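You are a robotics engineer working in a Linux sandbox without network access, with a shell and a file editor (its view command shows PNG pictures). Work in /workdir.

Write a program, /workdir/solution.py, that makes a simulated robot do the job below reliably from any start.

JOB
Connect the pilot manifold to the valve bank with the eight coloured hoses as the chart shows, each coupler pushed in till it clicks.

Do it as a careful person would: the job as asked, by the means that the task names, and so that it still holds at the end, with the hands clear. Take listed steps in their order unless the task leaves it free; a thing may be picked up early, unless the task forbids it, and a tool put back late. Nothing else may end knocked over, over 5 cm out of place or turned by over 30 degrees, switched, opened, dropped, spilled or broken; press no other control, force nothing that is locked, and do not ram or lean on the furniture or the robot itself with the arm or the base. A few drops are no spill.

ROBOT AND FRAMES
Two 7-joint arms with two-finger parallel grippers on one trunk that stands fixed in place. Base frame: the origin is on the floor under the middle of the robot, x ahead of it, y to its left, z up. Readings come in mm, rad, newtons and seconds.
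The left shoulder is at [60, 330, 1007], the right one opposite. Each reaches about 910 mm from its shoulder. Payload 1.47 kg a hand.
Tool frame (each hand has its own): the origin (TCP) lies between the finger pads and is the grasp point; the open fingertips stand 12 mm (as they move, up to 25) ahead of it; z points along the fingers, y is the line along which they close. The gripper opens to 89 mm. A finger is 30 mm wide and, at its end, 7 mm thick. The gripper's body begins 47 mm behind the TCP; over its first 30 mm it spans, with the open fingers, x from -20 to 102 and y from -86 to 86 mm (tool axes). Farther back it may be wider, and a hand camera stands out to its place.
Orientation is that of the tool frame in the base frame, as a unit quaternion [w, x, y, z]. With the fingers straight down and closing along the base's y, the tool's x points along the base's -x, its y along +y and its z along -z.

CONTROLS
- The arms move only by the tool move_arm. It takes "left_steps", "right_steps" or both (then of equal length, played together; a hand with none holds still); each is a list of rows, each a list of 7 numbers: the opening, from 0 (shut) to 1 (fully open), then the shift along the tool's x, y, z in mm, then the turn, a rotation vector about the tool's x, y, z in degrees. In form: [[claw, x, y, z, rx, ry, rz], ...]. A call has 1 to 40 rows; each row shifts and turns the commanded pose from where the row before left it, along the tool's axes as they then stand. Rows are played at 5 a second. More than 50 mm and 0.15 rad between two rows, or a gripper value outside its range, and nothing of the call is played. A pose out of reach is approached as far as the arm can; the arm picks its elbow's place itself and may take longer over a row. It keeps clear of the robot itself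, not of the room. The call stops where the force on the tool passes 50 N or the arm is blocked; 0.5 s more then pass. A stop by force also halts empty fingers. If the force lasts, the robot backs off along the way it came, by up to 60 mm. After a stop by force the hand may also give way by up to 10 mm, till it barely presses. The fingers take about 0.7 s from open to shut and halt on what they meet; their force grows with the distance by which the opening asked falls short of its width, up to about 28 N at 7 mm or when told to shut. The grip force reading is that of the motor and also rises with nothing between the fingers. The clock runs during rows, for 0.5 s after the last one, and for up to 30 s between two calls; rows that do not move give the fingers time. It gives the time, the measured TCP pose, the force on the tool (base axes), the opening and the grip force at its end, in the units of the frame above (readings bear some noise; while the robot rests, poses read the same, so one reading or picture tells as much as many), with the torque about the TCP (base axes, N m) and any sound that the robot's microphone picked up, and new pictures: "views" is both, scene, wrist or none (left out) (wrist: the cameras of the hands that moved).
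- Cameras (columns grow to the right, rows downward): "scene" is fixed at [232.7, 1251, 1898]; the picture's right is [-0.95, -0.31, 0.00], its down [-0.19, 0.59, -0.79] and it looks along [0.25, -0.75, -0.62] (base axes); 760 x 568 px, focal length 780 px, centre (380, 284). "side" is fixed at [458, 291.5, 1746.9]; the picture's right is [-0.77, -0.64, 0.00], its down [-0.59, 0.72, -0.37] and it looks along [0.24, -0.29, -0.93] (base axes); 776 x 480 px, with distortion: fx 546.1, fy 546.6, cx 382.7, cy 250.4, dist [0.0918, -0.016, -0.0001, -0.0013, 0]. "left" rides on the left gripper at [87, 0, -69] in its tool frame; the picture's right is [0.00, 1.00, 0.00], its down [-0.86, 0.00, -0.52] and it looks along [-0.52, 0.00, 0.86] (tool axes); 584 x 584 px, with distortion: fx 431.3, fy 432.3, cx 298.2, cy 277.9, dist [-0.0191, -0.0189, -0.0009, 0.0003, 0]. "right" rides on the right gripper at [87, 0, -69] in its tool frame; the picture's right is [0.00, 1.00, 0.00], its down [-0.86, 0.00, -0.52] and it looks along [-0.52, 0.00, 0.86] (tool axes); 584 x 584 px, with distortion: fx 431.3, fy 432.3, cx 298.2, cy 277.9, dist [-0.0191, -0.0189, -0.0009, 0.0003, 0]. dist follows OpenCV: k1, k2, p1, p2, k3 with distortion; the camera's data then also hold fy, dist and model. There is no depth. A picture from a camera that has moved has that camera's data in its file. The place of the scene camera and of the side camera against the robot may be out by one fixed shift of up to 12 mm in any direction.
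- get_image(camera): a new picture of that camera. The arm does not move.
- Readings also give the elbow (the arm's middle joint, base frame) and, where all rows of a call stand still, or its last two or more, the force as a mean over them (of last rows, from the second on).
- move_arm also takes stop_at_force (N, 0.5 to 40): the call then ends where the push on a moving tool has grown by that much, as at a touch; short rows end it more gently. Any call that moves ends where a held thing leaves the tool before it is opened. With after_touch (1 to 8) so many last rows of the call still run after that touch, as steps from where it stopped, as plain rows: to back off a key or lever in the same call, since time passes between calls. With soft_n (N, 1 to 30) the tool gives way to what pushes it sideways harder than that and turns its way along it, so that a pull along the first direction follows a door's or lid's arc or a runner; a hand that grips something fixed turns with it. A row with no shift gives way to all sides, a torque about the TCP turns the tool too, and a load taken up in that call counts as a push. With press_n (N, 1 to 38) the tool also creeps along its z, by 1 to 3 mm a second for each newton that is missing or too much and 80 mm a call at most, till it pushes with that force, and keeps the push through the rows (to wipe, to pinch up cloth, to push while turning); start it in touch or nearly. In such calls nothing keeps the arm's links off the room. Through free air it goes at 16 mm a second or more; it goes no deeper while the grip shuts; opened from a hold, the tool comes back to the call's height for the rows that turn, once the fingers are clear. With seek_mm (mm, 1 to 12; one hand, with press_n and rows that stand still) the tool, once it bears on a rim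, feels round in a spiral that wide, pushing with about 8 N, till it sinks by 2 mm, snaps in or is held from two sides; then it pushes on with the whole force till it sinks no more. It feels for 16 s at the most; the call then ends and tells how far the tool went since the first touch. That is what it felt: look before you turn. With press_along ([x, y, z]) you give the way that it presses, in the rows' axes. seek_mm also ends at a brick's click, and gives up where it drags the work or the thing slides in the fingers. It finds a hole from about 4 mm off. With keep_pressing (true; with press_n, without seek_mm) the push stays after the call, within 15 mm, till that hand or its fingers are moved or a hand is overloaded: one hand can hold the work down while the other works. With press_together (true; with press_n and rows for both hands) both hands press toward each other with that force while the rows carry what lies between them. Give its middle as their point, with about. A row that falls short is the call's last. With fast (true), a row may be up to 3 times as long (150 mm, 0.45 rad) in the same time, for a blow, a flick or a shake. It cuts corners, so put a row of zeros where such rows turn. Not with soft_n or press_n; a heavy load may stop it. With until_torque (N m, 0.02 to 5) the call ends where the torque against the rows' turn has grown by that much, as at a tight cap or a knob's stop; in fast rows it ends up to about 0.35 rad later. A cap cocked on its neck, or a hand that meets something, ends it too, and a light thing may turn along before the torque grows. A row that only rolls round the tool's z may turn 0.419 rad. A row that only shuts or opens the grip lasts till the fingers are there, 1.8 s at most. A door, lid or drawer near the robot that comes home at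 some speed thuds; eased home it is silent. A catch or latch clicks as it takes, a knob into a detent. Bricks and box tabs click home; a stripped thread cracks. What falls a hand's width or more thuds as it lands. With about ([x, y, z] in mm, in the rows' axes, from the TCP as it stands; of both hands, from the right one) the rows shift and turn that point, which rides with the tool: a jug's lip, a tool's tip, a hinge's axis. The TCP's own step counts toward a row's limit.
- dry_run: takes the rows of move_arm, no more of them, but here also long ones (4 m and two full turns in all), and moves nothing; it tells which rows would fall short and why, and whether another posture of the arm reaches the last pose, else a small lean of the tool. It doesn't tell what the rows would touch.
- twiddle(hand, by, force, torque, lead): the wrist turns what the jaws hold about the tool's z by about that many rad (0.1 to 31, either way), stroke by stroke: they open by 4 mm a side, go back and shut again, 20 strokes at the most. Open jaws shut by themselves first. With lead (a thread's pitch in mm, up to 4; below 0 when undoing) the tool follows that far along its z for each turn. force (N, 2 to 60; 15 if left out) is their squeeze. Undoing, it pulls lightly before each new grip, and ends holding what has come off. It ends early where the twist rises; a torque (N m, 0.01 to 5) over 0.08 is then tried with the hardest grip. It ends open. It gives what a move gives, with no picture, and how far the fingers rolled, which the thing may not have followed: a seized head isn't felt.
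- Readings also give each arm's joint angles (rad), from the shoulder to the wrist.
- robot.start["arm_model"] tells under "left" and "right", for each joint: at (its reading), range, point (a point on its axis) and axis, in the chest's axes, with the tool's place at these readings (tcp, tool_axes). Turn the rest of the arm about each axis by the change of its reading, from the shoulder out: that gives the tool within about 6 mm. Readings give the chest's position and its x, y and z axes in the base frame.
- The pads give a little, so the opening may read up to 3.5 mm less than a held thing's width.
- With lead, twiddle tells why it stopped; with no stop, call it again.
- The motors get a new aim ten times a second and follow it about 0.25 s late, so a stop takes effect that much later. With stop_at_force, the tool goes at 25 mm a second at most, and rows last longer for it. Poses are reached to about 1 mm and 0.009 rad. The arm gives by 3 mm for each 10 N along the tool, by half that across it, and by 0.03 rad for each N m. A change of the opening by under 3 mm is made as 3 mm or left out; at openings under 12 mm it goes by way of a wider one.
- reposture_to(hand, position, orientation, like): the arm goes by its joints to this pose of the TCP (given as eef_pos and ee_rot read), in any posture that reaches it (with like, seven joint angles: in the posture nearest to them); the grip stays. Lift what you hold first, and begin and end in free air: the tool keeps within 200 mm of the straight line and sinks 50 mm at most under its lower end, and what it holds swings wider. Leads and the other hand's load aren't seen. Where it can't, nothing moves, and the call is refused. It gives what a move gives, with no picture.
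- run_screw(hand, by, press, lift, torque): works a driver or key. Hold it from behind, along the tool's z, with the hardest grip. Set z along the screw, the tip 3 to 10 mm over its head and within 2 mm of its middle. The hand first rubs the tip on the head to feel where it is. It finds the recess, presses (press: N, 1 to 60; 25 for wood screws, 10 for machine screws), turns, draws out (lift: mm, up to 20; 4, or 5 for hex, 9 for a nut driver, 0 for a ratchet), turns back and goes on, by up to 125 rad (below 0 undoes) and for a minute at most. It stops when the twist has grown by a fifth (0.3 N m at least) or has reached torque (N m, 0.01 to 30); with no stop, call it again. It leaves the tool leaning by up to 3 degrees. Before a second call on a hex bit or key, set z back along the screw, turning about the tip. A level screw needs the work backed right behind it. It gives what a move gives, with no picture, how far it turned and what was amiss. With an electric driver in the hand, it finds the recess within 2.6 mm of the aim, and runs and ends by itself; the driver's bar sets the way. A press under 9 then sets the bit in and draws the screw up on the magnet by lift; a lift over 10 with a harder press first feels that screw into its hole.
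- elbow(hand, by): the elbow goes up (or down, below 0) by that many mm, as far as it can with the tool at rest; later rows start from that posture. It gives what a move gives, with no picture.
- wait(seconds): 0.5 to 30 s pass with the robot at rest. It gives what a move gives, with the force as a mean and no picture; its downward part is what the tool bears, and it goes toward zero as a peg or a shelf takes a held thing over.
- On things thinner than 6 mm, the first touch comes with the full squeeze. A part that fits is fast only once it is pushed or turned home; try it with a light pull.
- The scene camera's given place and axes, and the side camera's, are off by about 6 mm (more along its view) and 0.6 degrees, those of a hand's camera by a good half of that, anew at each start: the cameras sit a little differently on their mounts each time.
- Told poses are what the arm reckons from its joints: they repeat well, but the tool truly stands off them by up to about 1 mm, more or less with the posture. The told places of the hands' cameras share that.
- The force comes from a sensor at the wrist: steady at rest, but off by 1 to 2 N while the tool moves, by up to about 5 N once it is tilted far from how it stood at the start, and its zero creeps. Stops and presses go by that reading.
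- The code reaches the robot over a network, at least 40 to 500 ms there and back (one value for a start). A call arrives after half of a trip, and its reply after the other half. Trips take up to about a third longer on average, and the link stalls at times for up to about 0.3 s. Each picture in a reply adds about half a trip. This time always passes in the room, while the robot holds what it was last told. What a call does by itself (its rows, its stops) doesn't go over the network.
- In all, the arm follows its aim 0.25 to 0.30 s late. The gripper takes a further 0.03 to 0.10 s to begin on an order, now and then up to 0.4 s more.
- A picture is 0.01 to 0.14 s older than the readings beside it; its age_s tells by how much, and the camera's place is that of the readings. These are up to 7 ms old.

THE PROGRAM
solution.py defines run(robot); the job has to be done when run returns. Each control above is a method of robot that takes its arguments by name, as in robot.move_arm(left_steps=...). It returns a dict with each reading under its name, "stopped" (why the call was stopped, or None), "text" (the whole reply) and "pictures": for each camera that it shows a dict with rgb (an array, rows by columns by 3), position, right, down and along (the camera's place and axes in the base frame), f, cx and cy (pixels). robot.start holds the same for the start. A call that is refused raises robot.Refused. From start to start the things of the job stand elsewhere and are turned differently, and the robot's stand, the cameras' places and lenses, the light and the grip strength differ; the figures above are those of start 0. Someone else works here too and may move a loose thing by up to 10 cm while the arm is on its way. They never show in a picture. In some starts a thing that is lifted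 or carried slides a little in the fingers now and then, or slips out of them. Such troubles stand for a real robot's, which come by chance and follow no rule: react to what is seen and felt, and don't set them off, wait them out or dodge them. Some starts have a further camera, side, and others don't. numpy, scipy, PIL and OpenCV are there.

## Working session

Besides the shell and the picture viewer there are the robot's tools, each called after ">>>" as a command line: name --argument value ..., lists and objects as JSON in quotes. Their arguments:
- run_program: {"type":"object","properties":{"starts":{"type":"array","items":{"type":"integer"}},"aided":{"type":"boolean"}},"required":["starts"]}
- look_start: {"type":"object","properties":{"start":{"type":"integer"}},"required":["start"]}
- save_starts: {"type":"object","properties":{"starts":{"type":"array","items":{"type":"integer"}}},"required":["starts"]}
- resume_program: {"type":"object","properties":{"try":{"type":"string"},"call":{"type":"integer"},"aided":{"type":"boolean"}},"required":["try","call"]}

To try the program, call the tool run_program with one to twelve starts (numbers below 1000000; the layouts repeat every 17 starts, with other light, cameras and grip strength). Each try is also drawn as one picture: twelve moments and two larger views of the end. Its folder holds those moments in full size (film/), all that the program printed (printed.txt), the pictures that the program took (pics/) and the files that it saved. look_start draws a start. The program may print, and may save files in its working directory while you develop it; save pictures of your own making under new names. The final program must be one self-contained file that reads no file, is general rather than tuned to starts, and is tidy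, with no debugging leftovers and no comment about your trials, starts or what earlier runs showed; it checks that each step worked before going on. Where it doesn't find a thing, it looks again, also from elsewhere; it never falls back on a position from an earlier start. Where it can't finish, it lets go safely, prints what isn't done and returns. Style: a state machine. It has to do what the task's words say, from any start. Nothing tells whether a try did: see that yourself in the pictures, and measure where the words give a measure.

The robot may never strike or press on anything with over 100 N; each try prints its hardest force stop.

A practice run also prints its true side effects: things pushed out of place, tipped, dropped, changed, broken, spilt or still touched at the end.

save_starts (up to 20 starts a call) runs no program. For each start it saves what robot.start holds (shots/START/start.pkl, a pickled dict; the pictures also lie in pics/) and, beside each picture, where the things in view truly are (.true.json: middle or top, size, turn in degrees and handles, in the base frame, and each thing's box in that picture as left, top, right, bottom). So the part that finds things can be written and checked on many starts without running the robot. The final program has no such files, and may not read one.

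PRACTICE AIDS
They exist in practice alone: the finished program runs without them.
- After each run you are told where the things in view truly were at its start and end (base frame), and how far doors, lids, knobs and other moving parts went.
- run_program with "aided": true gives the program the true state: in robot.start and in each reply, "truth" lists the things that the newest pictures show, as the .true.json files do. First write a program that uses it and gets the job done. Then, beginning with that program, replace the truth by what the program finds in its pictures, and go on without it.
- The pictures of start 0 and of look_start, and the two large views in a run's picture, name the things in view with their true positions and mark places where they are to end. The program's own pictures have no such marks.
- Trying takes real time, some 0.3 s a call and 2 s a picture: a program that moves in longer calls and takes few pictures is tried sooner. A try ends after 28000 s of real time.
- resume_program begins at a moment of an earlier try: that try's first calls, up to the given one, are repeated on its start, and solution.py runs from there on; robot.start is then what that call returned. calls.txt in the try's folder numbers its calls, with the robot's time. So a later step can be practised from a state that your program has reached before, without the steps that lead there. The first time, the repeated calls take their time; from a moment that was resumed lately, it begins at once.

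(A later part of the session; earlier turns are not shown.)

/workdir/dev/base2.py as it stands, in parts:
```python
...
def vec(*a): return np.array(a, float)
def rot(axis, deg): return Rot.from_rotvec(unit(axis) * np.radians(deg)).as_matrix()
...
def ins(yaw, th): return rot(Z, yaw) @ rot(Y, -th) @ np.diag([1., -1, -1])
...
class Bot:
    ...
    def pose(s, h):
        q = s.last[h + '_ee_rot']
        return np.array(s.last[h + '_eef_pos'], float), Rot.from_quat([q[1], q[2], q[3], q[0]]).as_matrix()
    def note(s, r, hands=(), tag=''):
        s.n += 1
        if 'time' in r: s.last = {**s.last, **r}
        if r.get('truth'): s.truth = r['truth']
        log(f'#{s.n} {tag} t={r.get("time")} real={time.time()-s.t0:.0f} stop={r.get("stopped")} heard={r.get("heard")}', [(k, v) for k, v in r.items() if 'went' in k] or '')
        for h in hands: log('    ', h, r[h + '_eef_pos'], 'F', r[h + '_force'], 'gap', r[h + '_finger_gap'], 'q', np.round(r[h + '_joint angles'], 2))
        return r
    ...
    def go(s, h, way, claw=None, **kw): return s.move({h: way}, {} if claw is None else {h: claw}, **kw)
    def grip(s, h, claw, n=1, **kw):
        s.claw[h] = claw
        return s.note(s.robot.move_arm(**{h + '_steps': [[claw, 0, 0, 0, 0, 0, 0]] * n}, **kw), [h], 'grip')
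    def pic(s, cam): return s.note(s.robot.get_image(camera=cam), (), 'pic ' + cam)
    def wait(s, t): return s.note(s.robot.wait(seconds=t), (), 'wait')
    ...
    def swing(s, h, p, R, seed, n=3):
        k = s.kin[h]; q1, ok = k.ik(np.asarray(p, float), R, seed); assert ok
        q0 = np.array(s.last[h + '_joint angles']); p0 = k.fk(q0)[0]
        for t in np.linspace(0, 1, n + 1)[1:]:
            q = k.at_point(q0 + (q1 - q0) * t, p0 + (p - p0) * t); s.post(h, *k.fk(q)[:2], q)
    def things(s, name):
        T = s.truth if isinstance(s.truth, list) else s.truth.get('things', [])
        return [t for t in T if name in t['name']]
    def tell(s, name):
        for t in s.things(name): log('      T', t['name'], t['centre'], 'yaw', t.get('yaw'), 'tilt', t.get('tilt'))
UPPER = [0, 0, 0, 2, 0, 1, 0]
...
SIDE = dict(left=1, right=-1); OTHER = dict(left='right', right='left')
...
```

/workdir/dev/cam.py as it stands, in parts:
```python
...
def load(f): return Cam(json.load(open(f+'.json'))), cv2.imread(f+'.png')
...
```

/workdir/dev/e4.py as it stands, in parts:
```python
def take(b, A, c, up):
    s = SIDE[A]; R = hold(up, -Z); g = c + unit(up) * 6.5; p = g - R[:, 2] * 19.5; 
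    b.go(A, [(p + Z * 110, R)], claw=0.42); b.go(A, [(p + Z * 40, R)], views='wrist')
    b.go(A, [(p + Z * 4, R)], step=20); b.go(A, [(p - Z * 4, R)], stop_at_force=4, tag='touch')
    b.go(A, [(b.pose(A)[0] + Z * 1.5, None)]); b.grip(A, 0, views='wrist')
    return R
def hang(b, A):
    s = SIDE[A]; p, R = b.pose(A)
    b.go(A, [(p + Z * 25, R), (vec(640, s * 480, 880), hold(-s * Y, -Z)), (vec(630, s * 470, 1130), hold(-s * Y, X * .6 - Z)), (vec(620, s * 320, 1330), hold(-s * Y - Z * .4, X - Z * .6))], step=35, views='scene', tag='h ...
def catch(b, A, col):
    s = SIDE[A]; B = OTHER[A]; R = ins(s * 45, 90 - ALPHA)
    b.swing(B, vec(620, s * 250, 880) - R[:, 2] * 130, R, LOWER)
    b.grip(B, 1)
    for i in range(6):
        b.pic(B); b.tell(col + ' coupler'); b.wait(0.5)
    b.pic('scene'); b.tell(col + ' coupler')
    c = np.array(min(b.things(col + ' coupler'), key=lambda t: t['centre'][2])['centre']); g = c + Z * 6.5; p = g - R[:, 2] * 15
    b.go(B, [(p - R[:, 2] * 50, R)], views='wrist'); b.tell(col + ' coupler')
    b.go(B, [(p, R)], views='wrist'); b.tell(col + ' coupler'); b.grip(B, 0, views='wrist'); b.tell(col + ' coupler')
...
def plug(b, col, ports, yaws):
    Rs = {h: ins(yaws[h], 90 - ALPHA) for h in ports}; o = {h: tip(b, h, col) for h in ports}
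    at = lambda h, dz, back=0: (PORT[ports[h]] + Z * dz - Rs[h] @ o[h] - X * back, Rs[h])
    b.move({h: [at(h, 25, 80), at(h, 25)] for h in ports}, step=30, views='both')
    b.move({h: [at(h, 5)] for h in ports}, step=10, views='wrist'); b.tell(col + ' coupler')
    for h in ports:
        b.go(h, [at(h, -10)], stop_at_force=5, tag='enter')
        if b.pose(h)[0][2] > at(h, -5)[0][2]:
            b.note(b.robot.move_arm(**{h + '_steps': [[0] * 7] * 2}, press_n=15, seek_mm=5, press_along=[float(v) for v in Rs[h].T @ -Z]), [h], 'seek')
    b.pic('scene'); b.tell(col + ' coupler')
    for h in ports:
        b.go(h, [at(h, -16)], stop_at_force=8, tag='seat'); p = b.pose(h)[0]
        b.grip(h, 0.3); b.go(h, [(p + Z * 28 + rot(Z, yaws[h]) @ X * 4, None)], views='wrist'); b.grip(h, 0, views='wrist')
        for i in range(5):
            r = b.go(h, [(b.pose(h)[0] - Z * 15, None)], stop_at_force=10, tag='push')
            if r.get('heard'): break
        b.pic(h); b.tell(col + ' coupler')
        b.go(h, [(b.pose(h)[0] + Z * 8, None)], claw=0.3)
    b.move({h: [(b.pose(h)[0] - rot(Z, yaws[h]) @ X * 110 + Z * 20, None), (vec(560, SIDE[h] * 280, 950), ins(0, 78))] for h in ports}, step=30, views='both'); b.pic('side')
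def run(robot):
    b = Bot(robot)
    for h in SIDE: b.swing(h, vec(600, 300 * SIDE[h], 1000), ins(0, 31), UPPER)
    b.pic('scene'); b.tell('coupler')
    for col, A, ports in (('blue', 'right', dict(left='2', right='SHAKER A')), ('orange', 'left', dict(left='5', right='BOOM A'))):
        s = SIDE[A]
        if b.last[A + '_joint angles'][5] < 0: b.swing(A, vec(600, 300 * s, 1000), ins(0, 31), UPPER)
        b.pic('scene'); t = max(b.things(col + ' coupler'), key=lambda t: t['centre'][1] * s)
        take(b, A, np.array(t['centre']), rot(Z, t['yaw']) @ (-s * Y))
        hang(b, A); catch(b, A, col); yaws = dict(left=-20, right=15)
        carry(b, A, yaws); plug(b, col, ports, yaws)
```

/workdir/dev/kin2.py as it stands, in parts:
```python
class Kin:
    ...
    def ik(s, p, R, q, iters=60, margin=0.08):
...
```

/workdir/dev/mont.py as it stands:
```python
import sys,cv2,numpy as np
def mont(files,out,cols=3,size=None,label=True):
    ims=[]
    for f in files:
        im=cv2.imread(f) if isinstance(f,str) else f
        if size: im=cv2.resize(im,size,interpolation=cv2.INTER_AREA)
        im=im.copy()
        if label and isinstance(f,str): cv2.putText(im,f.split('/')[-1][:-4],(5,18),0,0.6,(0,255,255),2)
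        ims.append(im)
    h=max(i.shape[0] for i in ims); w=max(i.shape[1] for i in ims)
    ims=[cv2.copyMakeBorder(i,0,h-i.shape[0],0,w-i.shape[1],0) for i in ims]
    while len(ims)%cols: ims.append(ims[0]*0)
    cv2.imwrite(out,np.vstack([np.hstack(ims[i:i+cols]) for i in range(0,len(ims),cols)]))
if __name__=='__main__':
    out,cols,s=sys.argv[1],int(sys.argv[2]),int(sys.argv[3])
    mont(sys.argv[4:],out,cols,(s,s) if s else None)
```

View /workdir/runs/013_start8/film.png

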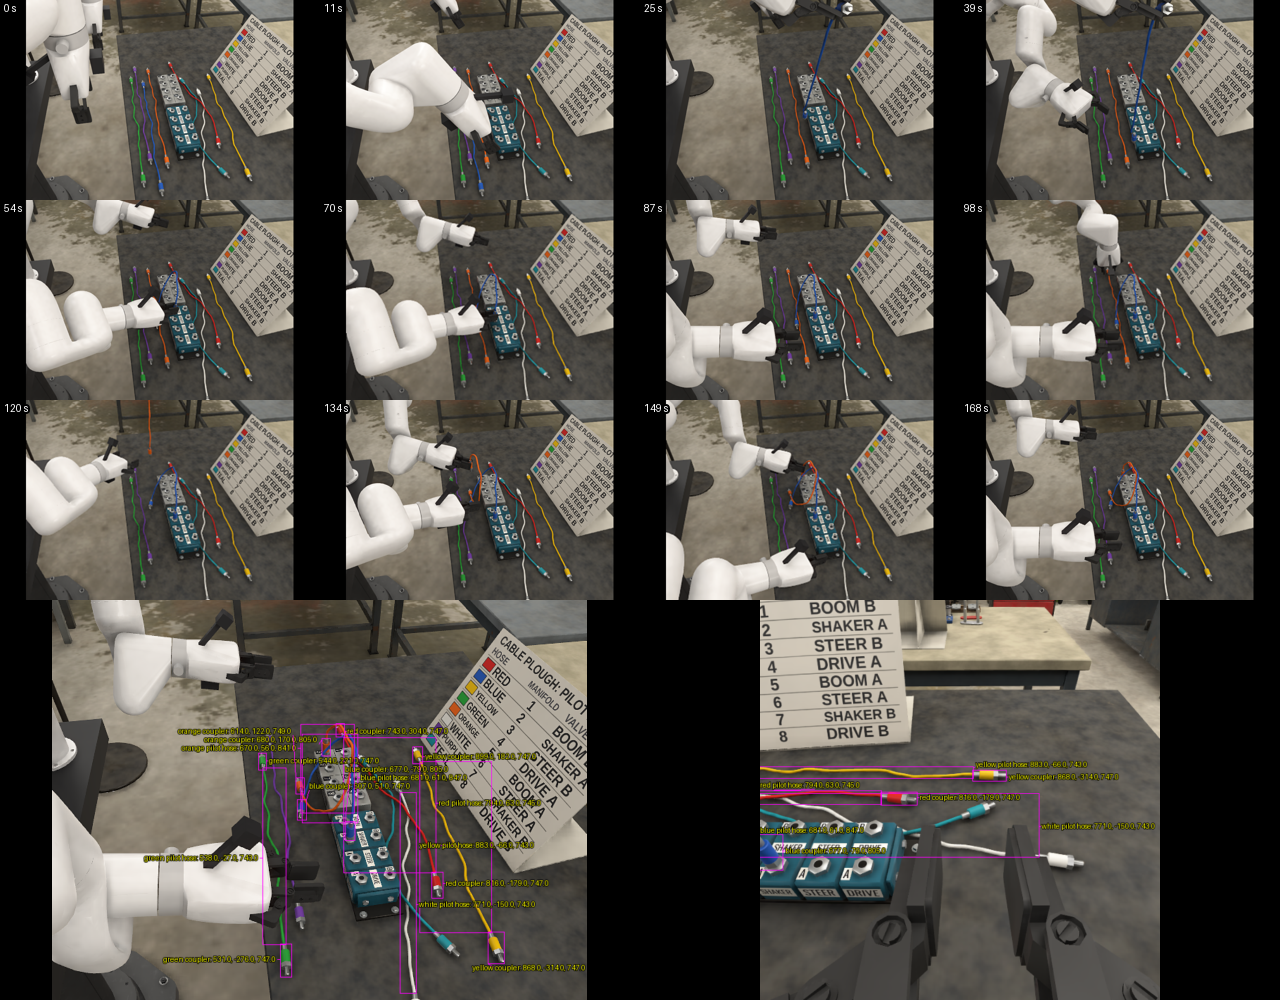

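```bash
cd /workdir && python - <<'E'
s=open('dev/e4.py').read()
s=s.replace("""    b.grip(B, 1)
    for i in range(6):
        b.pic(B); b.tell(col + ' coupler'); b.wait(0.5)
""","""    b.grip(B, 1); p = b.pose(A)[0]
    b.go(A, [(p - Z * 115, None)], step=30, still=8, views='scene'); b.tell(col + ' coupler')
    b.go(A, [(p - Z * 75, None)], step=3); b.go(A, [(p, None)], step=15)
    for i in range(7):
        b.pic(B); b.tell(col + ' coupler')
""")
s=s.replace("""        b.go(h, [at(h, -16)], stop_at_force=8, tag='seat'); p = b.pose(h)[0]
        b.grip(h, 0.3); b.go(h, [(p + Z * 28 + rot(Z, yaws[h]) @ X * 4, None)], views='wrist'); b.grip(h, 0, views='wrist')
        for i in range(5):
            r = b.go(h, [(b.pose(h)[0] - Z * 15, None)], stop_at_force=10, tag='push')
            if r.get('heard'): break
        b.pic(h); b.tell(col + ' coupler')
        b.go(h, [(b.pose(h)[0] + Z * 8, None)], claw=0.3)
""","""        b.go(h, [at(h, -14)], stop_at_force=8, tag='seat'); p = b.pose(h)[0]
        b.grip(h, 0.3); b.go(h, [(p + Z * 31 + rot(Z, yaws[h]) @ X * 4, None)], views='wrist'); b.grip(h, 0, views='wrist')
        if h == 'left': b.go(h, [(b.pose(h)[0] - Z * 40, None)], stop_at_force=40, tag='push')
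        else: b.note(b.robot.move_arm(**{h + '_steps': [[0] * 7] * 8}, press_n=36, press_along=[float(v) for v in Rs[h].T @ -Z]), [h], 'press')
        b.pic(h); b.tell(col + ' coupler')
        b.grip(h, 0.3)
""")
s=s.replace("""    for h in SIDE: b.swing(h, vec(600, 300 * SIDE[h], 1000), ins(0, 31), UPPER)
    b.pic('scene'); b.tell('coupler')
""","")
s=s.replace("""        if b.last[A + '_joint angles'][5] < 0: b.swing(A, vec(600, 300 * s, 1000), ins(0, 31), UPPER)
        b.pic('scene'); t = max(b.things(col + ' coupler'), key=lambda t: t['centre'][1] * s)
        take(b, A, np.array(t['centre']), rot(Z, t['yaw']) @ (-s * Y))
        hang(b, A); catch""","""        if col != 'blue':
            if b.last[A + '_joint angles'][5] < 0: b.swing(A, vec(600, 300 * s, 1000), ins(0, 31), UPPER)
            b.pic('scene'); t = max(b.things(col + ' coupler'), key=lambda t: t['centre'][1] * s)
            take(b, A, np.array(t['centre']), rot(Z, t['yaw']) @ (-s * Y)); hang(b, A)
        catch""")
s=s.replace("b = Bot(robot)","b = Bot(robot); b.claw['right'] = 0")
s=s.replace("('orange', 'left', dict(left='5', right='BOOM A')))","('green', 'right', dict(left='4', right='DRIVE A')), ('orange', 'left', dict(left='5', right='BOOM A')))")
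open('dev/e5.py','w').write(s)
E
cat dev/base2.py dev/kin2.py dev/e5.py > solution.py
cat > dev/lg.sh <<'E'
#!/bin/bash
# compact log view
sed 's/ stop=None//; s/ heard=None//; s/stop=stopped in row \([0-9]*\) ([a-z]* hand): the force on the tool changed by as much as was asked.*heard=/TOUCH\1 heard=/; s/ q \[.*\]$//; s/ real=[0-9]*//; s/t=None//' "$1" | awk '{ if ($0 ~ /^#/) printf "\n%s", $0; else { gsub(/^ +/," "); printf " |%s", $0 } }' | sed 's/\.0,/,/g; s/\.0\]/]/g; s/  */ /g' | cut -c1-${2:-260}
E
chmod +x dev/lg.sh
```

```text
(no output)
```

>>> resume_program --try "013_start8" --call 15 --aided true

```text
start 8: the program ran to its end; ended at 252 s after 159 calls; force stops 0; side effects: none; picture: runs/014_start8/film.png
truly, at the start (base frame, mm): red pilot hose middle [794.0, 63.0, 745.0]; red coupler middle [743.0, 304.0, 747.0], turned 5.0 degrees; red coupler middle [816.0, -179.0, 747.0], turned -11.0 degrees; blue pilot hose middle [588.0, -65.0, 743.0]; blue coupler middle [594.0, 183.0, 747.0], turned -1.0 degrees; blue coupler middle [583.0, -314.0, 747.0], turned -1.0 degrees; yellow pilot hose middle [883.0, -66.0, 743.0]; yellow coupler middle [899.0, 182.0, 747.0], turned -4.0 degrees; yellow coupler middle [868.0, -314.0, 747.0], turned -4.0 degrees; green pilot hose middle [538.0, -27.0, 743.0]; green coupler middle [544.0, 221.0, 747.0], turned -1.0 degrees; green coupler middle [532.0, -276.0, 747.0], turned -1.0 degrees; orange pilot hose middle [624.0, 24.0, 743.0]; orange coupler middle [629.0, 273.0, 747.0], turned -1.0 degrees; orange coupler middle [619.0, -224.0, 747.0], turned -1.0 degrees; white pilot hose middle [771.0, -150.0, 743.0]
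truly, at the end (base frame, mm): red pilot hose middle [794.0, 63.0, 745.0]; red coupler middle [743.0, 304.0, 747.0], turned 5.0 degrees; red coupler middle [816.0, -179.0, 747.0], turned -11.0 degrees; blue pilot hose middle [717.0, 24.0, 928.0]; blue coupler middle [724.0, 125.0, 803.0], turned 14.0 degrees; blue coupler middle [677.0, -79.0, 803.0], turned -134.0 degrees; yellow pilot hose middle [883.0, -66.0, 743.0]; yellow coupler middle [899.0, 182.0, 747.0], turned -4.0 degrees; yellow coupler middle [868.0, -314.0, 747.0], turned -4.0 degrees; green pilot hose middle [704.0, -69.0, 928.0]; green coupler middle [724.0, 33.0, 803.0], turned 37.0 degrees; green coupler middle [677.0, -171.0, 803.0], turned -143.0 degrees; orange pilot hose middle [685.0, 52.0, 843.0]; orange coupler middle [680.0, 171.0, 803.0], turned 4.0 degrees; orange coupler middle [633.0, 103.0, 747.0], turned -174.0 degrees; white pilot hose middle [771.0, -150.0, 743.0]
```

```bash
cd /workdir && dev/lg.sh runs/014_start8/log.txt | grep -v "post like" | sed -n '1,42p'; echo ...;  dev/lg.sh runs/014_start8/log.txt | grep -v "post like" | sed -n '48,125p' | grep -E "pic (left|right)|push|press|seek|enter|seat|grip|in hand" | sed 's/| T [a-z]* coupler \[[0-9]*, -\?[0-9]*, 13[0-9]*\] yaw [-0-9.]* tilt [0-9]*//' | cut -c1-200
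```

```text
#4 grip t=31.0 | left [529.9, -160, 907.4] F [1.9, 3.1, 0.4] gap 88.8
#5 t=34.0 | right [620.6, -320.7, 1215.4] F [-0.2, -0.1, -0.4] gap 16.4 | T blue coupler [620, -278, 764] yaw -11.0 tilt 32 | T blue coupler [639, -334, 1209] yaw 148.0 tilt 112
#6 t=37.5 | right [620.1, -320.9, 1255.3] F [-0.2, 0, -0.9] gap 16.4
#7 t=39.4 | right [620.4, -320.8, 1329.4] F [-0.2, 0.1, -0.9] gap 16.4
#8 pic left | T blue coupler [662, -249, 856] yaw -4.0 tilt 4 | T blue coupler [639, -334, 1323] yaw 148.0 tilt 112
#9 pic left | T blue coupler [653, -259, 855] yaw -3.0 tilt 3 | T blue coupler [639, -334, 1323] yaw 148.0 tilt 112
#10 pic left | T blue coupler [635, -275, 854] yaw -2.0 tilt 3 | T blue coupler [639, -334, 1323] yaw 148.0 tilt 112
#11 pic left | T blue coupler [623, -283, 855] yaw -1.0 tilt 5 | T blue coupler [639, -334, 1323] yaw 148.0 tilt 112
#12 pic left | T blue coupler [628, -275, 855] yaw -2.0 tilt 3 | T blue coupler [639, -334, 1323] yaw 148.0 tilt 112
#13 pic left | T blue coupler [645, -259, 855] yaw -3.0 tilt 2 | T blue coupler [639, -334, 1323] yaw 148.0 tilt 112
#14 pic left | T blue coupler [659, -249, 856] yaw -4.0 tilt 4 | T blue coupler [639, -334, 1323] yaw 148.0 tilt 112
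#15 pic scene | T blue coupler [658, -254, 856] yaw -4.0 tilt 4 | T blue coupler [639, -334, 1323] yaw 148.0 tilt 112
#16 t=42.2 | left [613, -209.5, 875] F [1.1, 2.8, -0.2] gap 88.8 | T blue coupler [655, -258, 855] yaw -4.0 tilt 4 | T blue coupler [639, -334, 1323] yaw 148.0 tilt 112
#17 t=43.4 | left [647.7, -243, 865.7] F [2, 3.4, 0.4] gap 88.8 | T blue coupler [658, -251, 856] yaw -4.0 tilt 4 | T blue coupler [639, -334, 1323] yaw 148.0 tilt 112
#18 grip t=44.9 | left [648.2, -243.1, 866.4] F [1.7, 3, 0.3] gap 14.4 | T blue coupler [664, -259, 855] yaw 16.0 tilt 3 | T blue coupler [639, -334, 1323] yaw 148.0 tilt 112
#19 t=47.8 | right [599.7, -120.5, 1170.7] F [0.1, -0.2, -0.3] gap 16.4 | left [587.9, 110, 900.3] F [0.9, 3.3, -0.1] gap 14.4
#23 pic scene 
#24 pic side | in hand [-32.16 -0.86 29.78] tilt 4 | in hand [-31.21 -0.07 28.27] tilt 1
#25 t=54.9 | left [703.5, 131.7, 851.9] F [0.6, 3.7, 0.1] gap 14.4 | right [656.6, -83.7, 850.4] F [-0.3, 0.1, -0.4] gap 16.8
#26 t=56.1 | left [702.7, 131.8, 832.2] F [1.4, 3.8, 0.4] gap 14.4 | right [656.9, -84.1, 831.6] F [-0.1, -0.1, -0.3] gap 16.8 | T blue coupler [724, 124, 821] yaw 41.0 tilt 4 | T blue coupler [677, -79, 822] yaw -135.0 tilt 0
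#27 enter t=57.6 stop=stopped in row 1 (left hand): the force on the tool changed by as much as was asked; the commanded pose now lies on the row's line, as far along as the tool got | left [702.1, 132.1, 825.7] F [0.7, 4.1, 0.7] gap 14.4 | ERR left [-0.52 0.2
#28 seek t=60.4 stop=stopped in row 2 (left hand): it sank and bears again, or is held from two sides; the commanded pose is now the measured one [('the left tool went since the first touch', [-0.6, 0.4, -5.5])] | left [700.9, 133.3, 819.2] F [1.5, 3.9, 1.3] g
#29 enter t=61.7 | right [656.7, -84.1, 815] F [0.2, 0.4, -0.2] gap 16.4
#30 pic scene | T blue coupler [722, 125, 808] yaw 42.0 tilt 5 | T blue coupler [677, -79, 806] yaw -134.0 tilt 0
#31 seat t=63.0 stop=stopped in row 1 (left hand): the force on the tool changed by as much as was asked; the commanded pose now lies on the row's line, as far along as the tool got | left [701.1, 133.3, 819] F [1, 3.8, 0.3] gap 14.4 | ERR left [-1.52 1.43 6.0
#32 grip t=64.0 | left [701.1, 133.4, 819] F [1, 3.8, 0.6] gap 26.4
#33 t=64.9 | left [704, 132, 849.6] F [0.9, 3.4, 0.9] gap 26.4
#34 grip t=66.2 | left [704.1, 131.9, 850] F [1.5, 3.6, 0.8] gap 4.4
#35 push t=68.5 TOUCH1 heard=snap | left [704.8, 131.8, 847.3] F [-2.6, 5.7, 3.4] gap 4.4 | ERR left [ 0.7 -0.1 37.3] 3.1
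#36 pic left | T blue coupler [724, 125, 803] yaw 14.0 tilt 0 | T blue coupler [677, -79, 805] yaw -134.0 tilt 0
#37 grip t=70.6 | left [703.8, 132.5, 847.6] F [1.4, 4, 1] gap 26.4
#38 seat t=71.5 | right [656.9, -84, 813.6] F [-0.8, 1.9, 2.4] gap 16.4
#39 grip t=73.3 | right [656.9, -84.1, 813.5] F [-0.3, 0.1, 0.1] gap 26.4
#40 t=74.2 | right [660.3, -83.4, 842.6] F [-0.3, -0.2, 0.1] gap 26.4
#41 grip t=75.5 | right [660.4, -83.4, 842.9] F [-0.3, -0.2, 0.3] gap 8.4
#42 press t=77.9 heard=snap | right [661.5, -82.7, 836.9] F [-10.5, -4.9, 34.7] gap 8.0
#43 pic right | T blue coupler [724, 125, 803] yaw 14.0 tilt 0 | T blue coupler [677, -79, 803] yaw -134.0 tilt 1
#44 grip t=79.7 | right [663.9, -81.5, 835.8] F [-5.5, -2.3, 34.2] gap 24.8
#45 t=82.7 | left [562.7, 279.2, 947.4] F [0.9, 3.9, 0.9] gap 26.4 | right [564.5, -281.2, 933.2] F [-0.3, -0.1, 0] gap 27.2 | ERR left [ 2.7 -0.8 -2.6] 0.1 | ERR right [ 4.5 -1.2 -16.8] 3.2
#46 pic side 
#50 pic scene 
...
#56 grip t=96.8 | right [532.1, -265.4, 768.3] F [-0.3, -0.3, 0] gap 16.4
#61 grip t=109.4 | left [530.1, -160.6, 907.2] F [1.7, 3.2, 0.4] gap 88.8
#65 pic left | T green coupler [663, -269, 855] yaw -5.0 tilt 5 
#66 pic left | T green coupler [649, -253, 855] yaw -5.0 tilt 3 
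#67 pic left | T green coupler [627, -245, 856] yaw -3.0 tilt 2 
#68 pic left | T green coupler [619, -254, 855] yaw -2.0 tilt 2 
#69 pic left | T green coupler [634, -274, 854] yaw -3.0 tilt 3 
#70 pic left | T green coupler [655, -280, 854] yaw -5.0 tilt 5 
#71 pic left | T green coupler [663, -271, 855] yaw -5.0 tilt 5 
#75 grip t=123.5 | left [642.2, -244.1, 864.2] F [1.4, 2.7, 0.5] gap 15.2 | T green coupler [659, -263, 854] yaw 5.0 tilt 3 
#81 pic side | in hand [-30.34 0.76 32.26] tilt 3 | in hand [-32.23 0.29 28.12] tilt 1
#84 enter t=138.6 stop=stopped in row 1 (left hand): the force on the tool changed by as much as was asked; the commanded pose now lies on the row's line, as far along as the tool got | left [699.9, 4
#85 seek t=156.5 [('the left tool went since the first touch', [1.3, 0.9, -1])] | left [701.8, 43.3, 813.4] F [-2.4, 5.2, 9.9] gap 14.4
#86 enter t=157.8 | right [656.9, -176, 816.5] F [-0.4, -0.1, -0.1] gap 16.4
#88 seat t=158.8 | left [701.2, 41.3, 813.5] F [-0.9, 3.9, 10.2] gap 14.4
#89 grip t=160.3 | left [701.2, 41.4, 813.5] F [1.2, 3.2, 0.7] gap 26.4
#91 grip t=162.3 | left [704.8, 40.1, 836.3] F [1.3, 3.7, 0.4] gap 14.4
#92 push t=164.6 heard=snap | left [707.5, 39.1, 815.8] F [-3, 5, 24.2] gap 14.8 | ERR left [ 2.7 -1. 19.5] 2.4
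#93 pic left | T green coupler [724, 33, 803] yaw 38.0 tilt 0 | T green coupler [677, -171, 807] yaw -135.0 tilt 0
#94 grip t=166.3 | left [707.5, 39.1, 815.7] F [1.1, 3.6, 0.8] gap 26.4
#95 seat t=167.1 | right [656.8, -175.9, 813.9] F [-1.8, -0.4, 2.8] gap 16.4
#96 grip t=168.2 | right [656.7, -175.8, 812] F [-0.4, -0.1, 0.2] gap 26.4
#98 grip t=170.5 | right [660.9, -175.3, 845.5] F [-0.4, -0.3, 0.1] gap 8.0
#99 press t=172.8 heard=snap | right [662.1, -174.8, 836.5] F [-11.2, -3.7, 35.6] gap 8.4
#100 pic right | T green coupler [724, 33, 803] yaw 37.0 tilt 0 | T green coupler [677, -171, 803] yaw -143.0 tilt 1
#101 grip t=175.2 | right [666.9, -173.8, 835.5] F [0.4, -0.2, 31.4] gap 27.6
#113 grip t=192.3 | left [628.7, 262.5, 767.6] F [-0.2, 0.4, 0.2] gap 16.4
#118 grip t=204.7 | right [530.1, 159.9, 907] F [-0.1, 0, 0.1] gap 88.8
#122 pic right  | T orange coupler [645, 263, 856] yaw -115.0 tilt 2
#123 pic right  | T orange coupler [640, 247, 857] yaw -115.0 tilt 2
#124 pic right  | T orange coupler [637, 245, 857] yaw -116.0 tilt 1
#125 pic right  | T orange coupler [639, 260, 856] yaw -115.0 tilt 2
#126 pic right  | T orange coupler [644, 277, 855] yaw -115.0 tilt 4
#127 pic right  | T orange coupler [648, 281, 855] yaw -115.0 tilt 4
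#128 pic right  | T orange coupler [645, 266, 855] yaw -115.0 tilt 3
#132 grip t=218.6 | right [630, 237.6, 866.9] F [-0.3, -0.2, 0.2] gap 0.0  | T orange coupler [632, 266, 856] yaw -116.0 tilt 2
#138 pic side | in hand [-31.66 -0.23 27.82] tilt 1 | in hand [ -18.26 -217.47 94.24] tilt 1
#141 enter t=232.0 | left [660.6, 177.8, 816.4] F [1.4, 3.5, 0.3] gap 16.8
#142 enter t=233.2 | right [647.4, -266.2, 815.9] F [-0.2, 0, 0.2] gap 0.0
#144 seat t=234.3 | left [660.5, 177.9, 813.9] F [-0.2, 4.6, 3.9] gap 16.8
#145 grip t=235.3 | left [660.6, 177.7, 812.1] F [1.4, 3.3, 0.3] gap 26.4
#147 grip t=237.5 | left [663.7, 176.4, 844.6] F [1.3, 3.6, 0.5] gap 8.4
#148 push t=239.9 TOUCH1 heard=snap | left [664.9, 176.5, 836.1] F [-2.1, 4.6, 3] gap 8.4 | ERR left [ 1.2 0.1 31.5] 3.3
```

View /workdir/runs/014_start8/film.png

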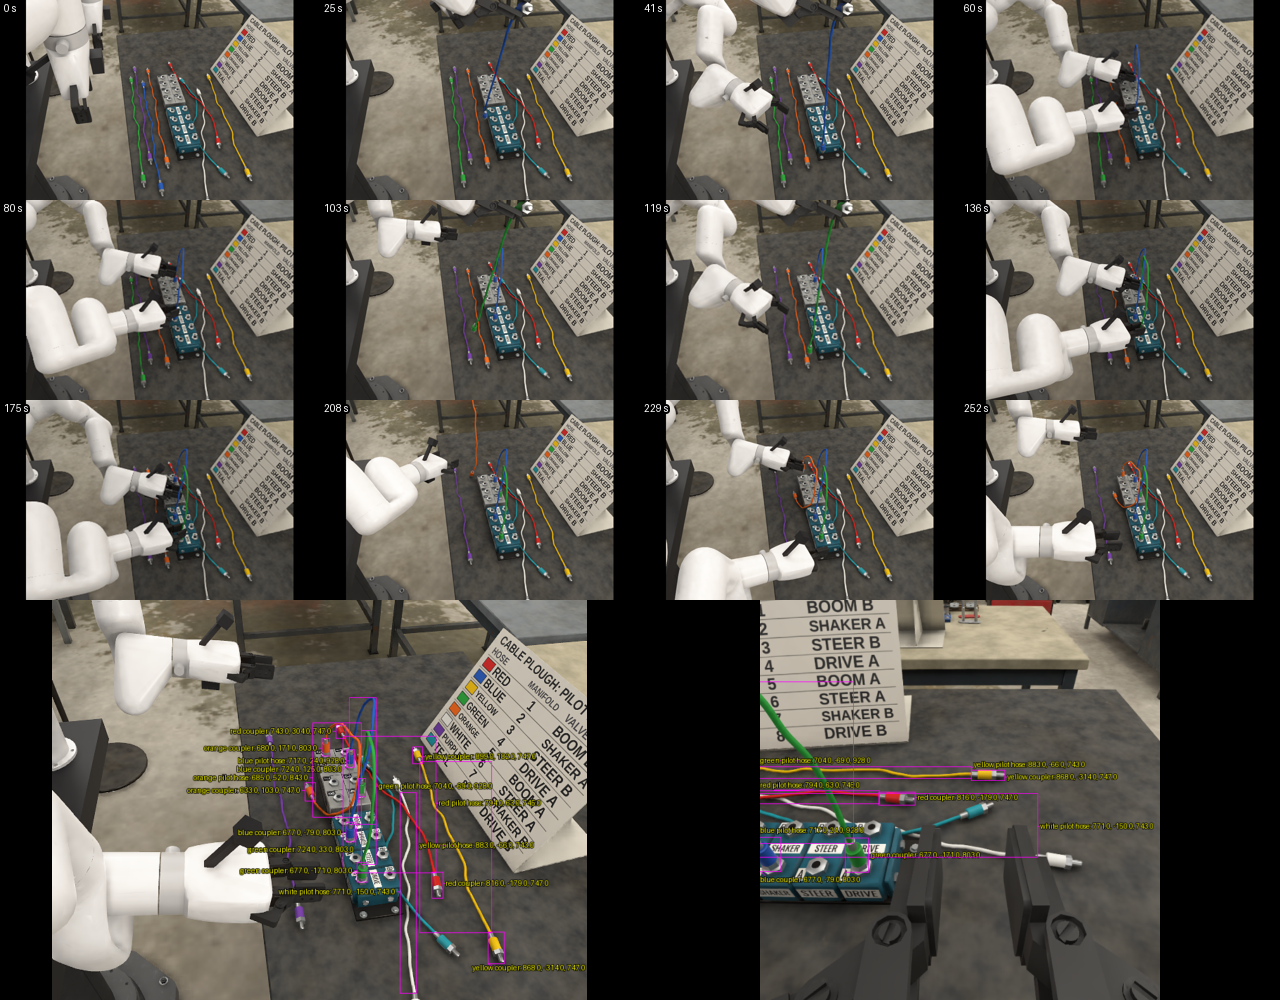

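```bash
cd /workdir && ls runs/014_start8/pics | grep png | tr '\n' ' ' | cut -c1-1500; P=runs/014_start8/pics; L=($(ls $P/*_left.png)); R=($(ls $P/*_right.png)); python dev/mont.py tmp/m.png 4 480 ${L[0]} ${L[3]} ${L[7]} ${L[8]} ${L[9]} ${L[10]} ${L[11]} ${R[0]} ${R[1]} ${R[2]} ${R[3]} ${R[5]}
```

```text
019_scene.png 025_scene.png 029_left.png 030_left.png 031_left.png 032_left.png 033_left.png 034_left.png 035_left.png 036_scene.png 037_left.png 038_left.png 039_left.png 040_scene.png 044_scene.png 045_side.png 046_left.png 046_right.png 046_scene.png 047_left.png 047_right.png 052_scene.png 055_left.png 056_left.png 059_left.png 063_right.png 065_right.png 067_right.png 070_left.png 070_right.png 070_scene.png 071_side.png 075_scene.png 077_right.png 082_right.png 083_scene.png 089_scene.png 092_left.png 093_left.png 094_left.png 095_left.png 097_left.png 098_left.png 099_left.png 100_scene.png 101_left.png 102_left.png 103_left.png 104_scene.png 108_scene.png 109_side.png 110_left.png 110_right.png 110_scene.png 111_left.png 111_right.png 116_scene.png 119_left.png 120_left.png 122_left.png 127_right.png 128_right.png 130_right.png 133_left.png 133_right.png 133_scene.png 134_side.png 138_scene.png 140_left.png 144_left.png 145_scene.png 150_scene.png 153_right.png 154_right.png 155_right.png 156_right.png 157_right.png 158_right.png 159_right.png 160_scene.png 161_right.png 162_right.png 163_right.png 164_scene.png 168_scene.png 169_side.png 170_left.png 170_right.png 170_scene.png 171_left.png 171_right.png 174_scene.png 177_left.png 178_left.png 180_left.png 184_right.png 185_right.png 188_right.png 190_left.png 190_right.png 190_scene.png 191_side.png 
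```

View /workdir/tmp/m.png

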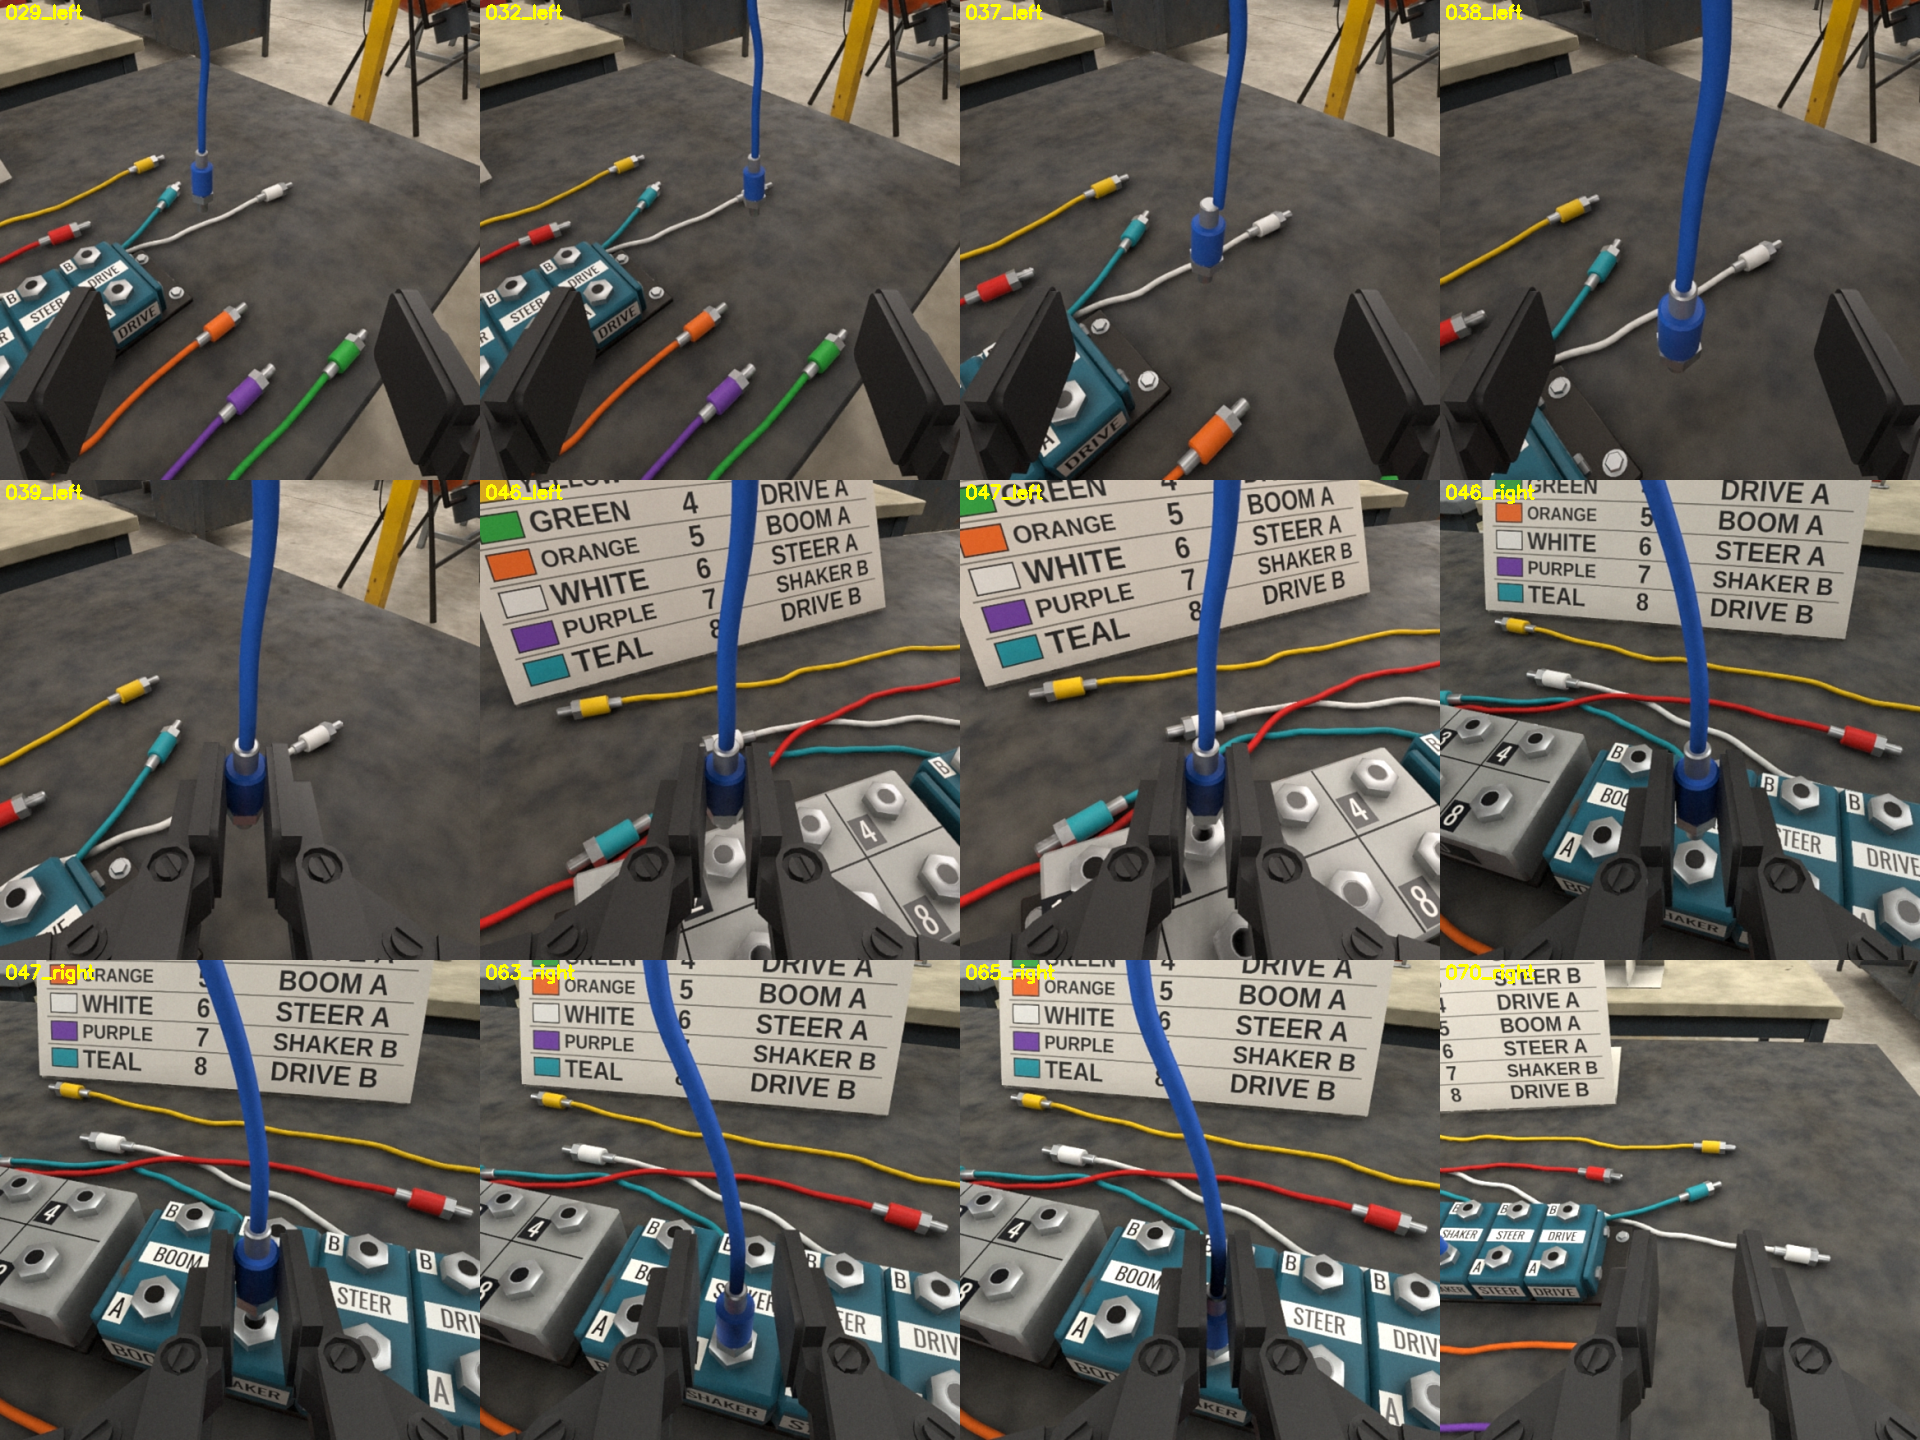

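```bash
cd /workdir && cat > tmp/k2.py <<'E'
exec(open('dev/base2.py').read()); exec(open('dev/kin2.py').read())
s=pickle.load(open('shots/0/start.pkl','rb')); k=Kin(s,'left')
# tool tilted by th toward direction phi (0 = pointing +x), camera on the upper side or rolled
def ok(p,R):
    for seed in ([0,.6,0,1.4,0,.8,0],[0,.6,0,1.4,0,.8,-1.5],[0,.6,0,1.4,0,.8,1.5]):
        q,good=k.ik(np.array(p,float),R,seed)
        if good: return q
for y in (330,180):
  for phi in (0,30,-30,45,-45):
    row=[]
    for th in (0,10,20,30,40,50,60):
        R=ins(phi,th); x=700
        while ok([x+10,y,760],R) is not None: x+=10
        q=ok([x-20,y,760],R)
        row.append(f'{th}:{x} q6={q[5]:.1f}' if q is not None else '-')
    print(y,phi,row)
E
python tmp/k2.py
```

```text
330 0 ['0:780 q6=1.1', '10:820 q6=0.9', '20:860 q6=0.7', '30:890 q6=0.5', '40:910 q6=0.2', '50:920 q6=-0.0', '60:930 q6=-0.2']
330 30 ['0:780 q6=1.1', '10:810 q6=0.9', '20:850 q6=0.8', '30:870 q6=0.5', '40:890 q6=0.4', '50:910 q6=0.3', '60:920 q6=0.2']
330 -30 ['0:780 q6=1.1', '10:810 q6=0.9', '20:850 q6=0.8', '30:870 q6=0.5', '40:890 q6=0.4', '50:910 q6=0.3', '60:920 q6=0.2']
330 45 ['0:780 q6=1.1', '10:810 q6=1.0', '20:830 q6=0.8', '30:850 q6=0.7', '40:870 q6=0.6', '50:880 q6=0.5', '60:890 q6=0.5']
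330 -45 ['0:780 q6=1.1', '10:810 q6=1.0', '20:830 q6=0.8', '30:850 q6=0.7', '40:870 q6=0.6', '50:880 q6=0.5', '60:890 q6=0.5']
180 0 ['0:760 q6=1.1', '10:800 q6=0.9', '20:840 q6=0.7', '30:870 q6=0.5', '40:900 q6=0.3', '50:910 q6=0.0', '60:910 q6=-0.2']
180 30 ['0:760 q6=1.1', '10:790 q6=0.9', '20:820 q6=0.8', '30:850 q6=0.7', '40:860 q6=0.5', '50:880 q6=0.4', '60:890 q6=0.4']
180 -30 ['0:760 q6=1.1', '10:800 q6=0.9', '20:840 q6=0.7', '30:870 q6=0.5', '40:890 q6=0.3', '50:900 q6=0.1', '60:910 q6=-0.0']
180 45 ['0:760 q6=1.1', '10:790 q6=1.0', '20:810 q6=0.9', '30:820 q6=0.8', '40:830 q6=0.7', '50:840 q6=0.7', '60:850 q6=0.7']
180 -45 ['0:760 q6=1.1', '10:800 q6=0.9', '20:830 q6=0.8', '30:850 q6=0.6', '40:870 q6=0.4', '50:890 q6=0.3', '60:900 q6=0.3']
```

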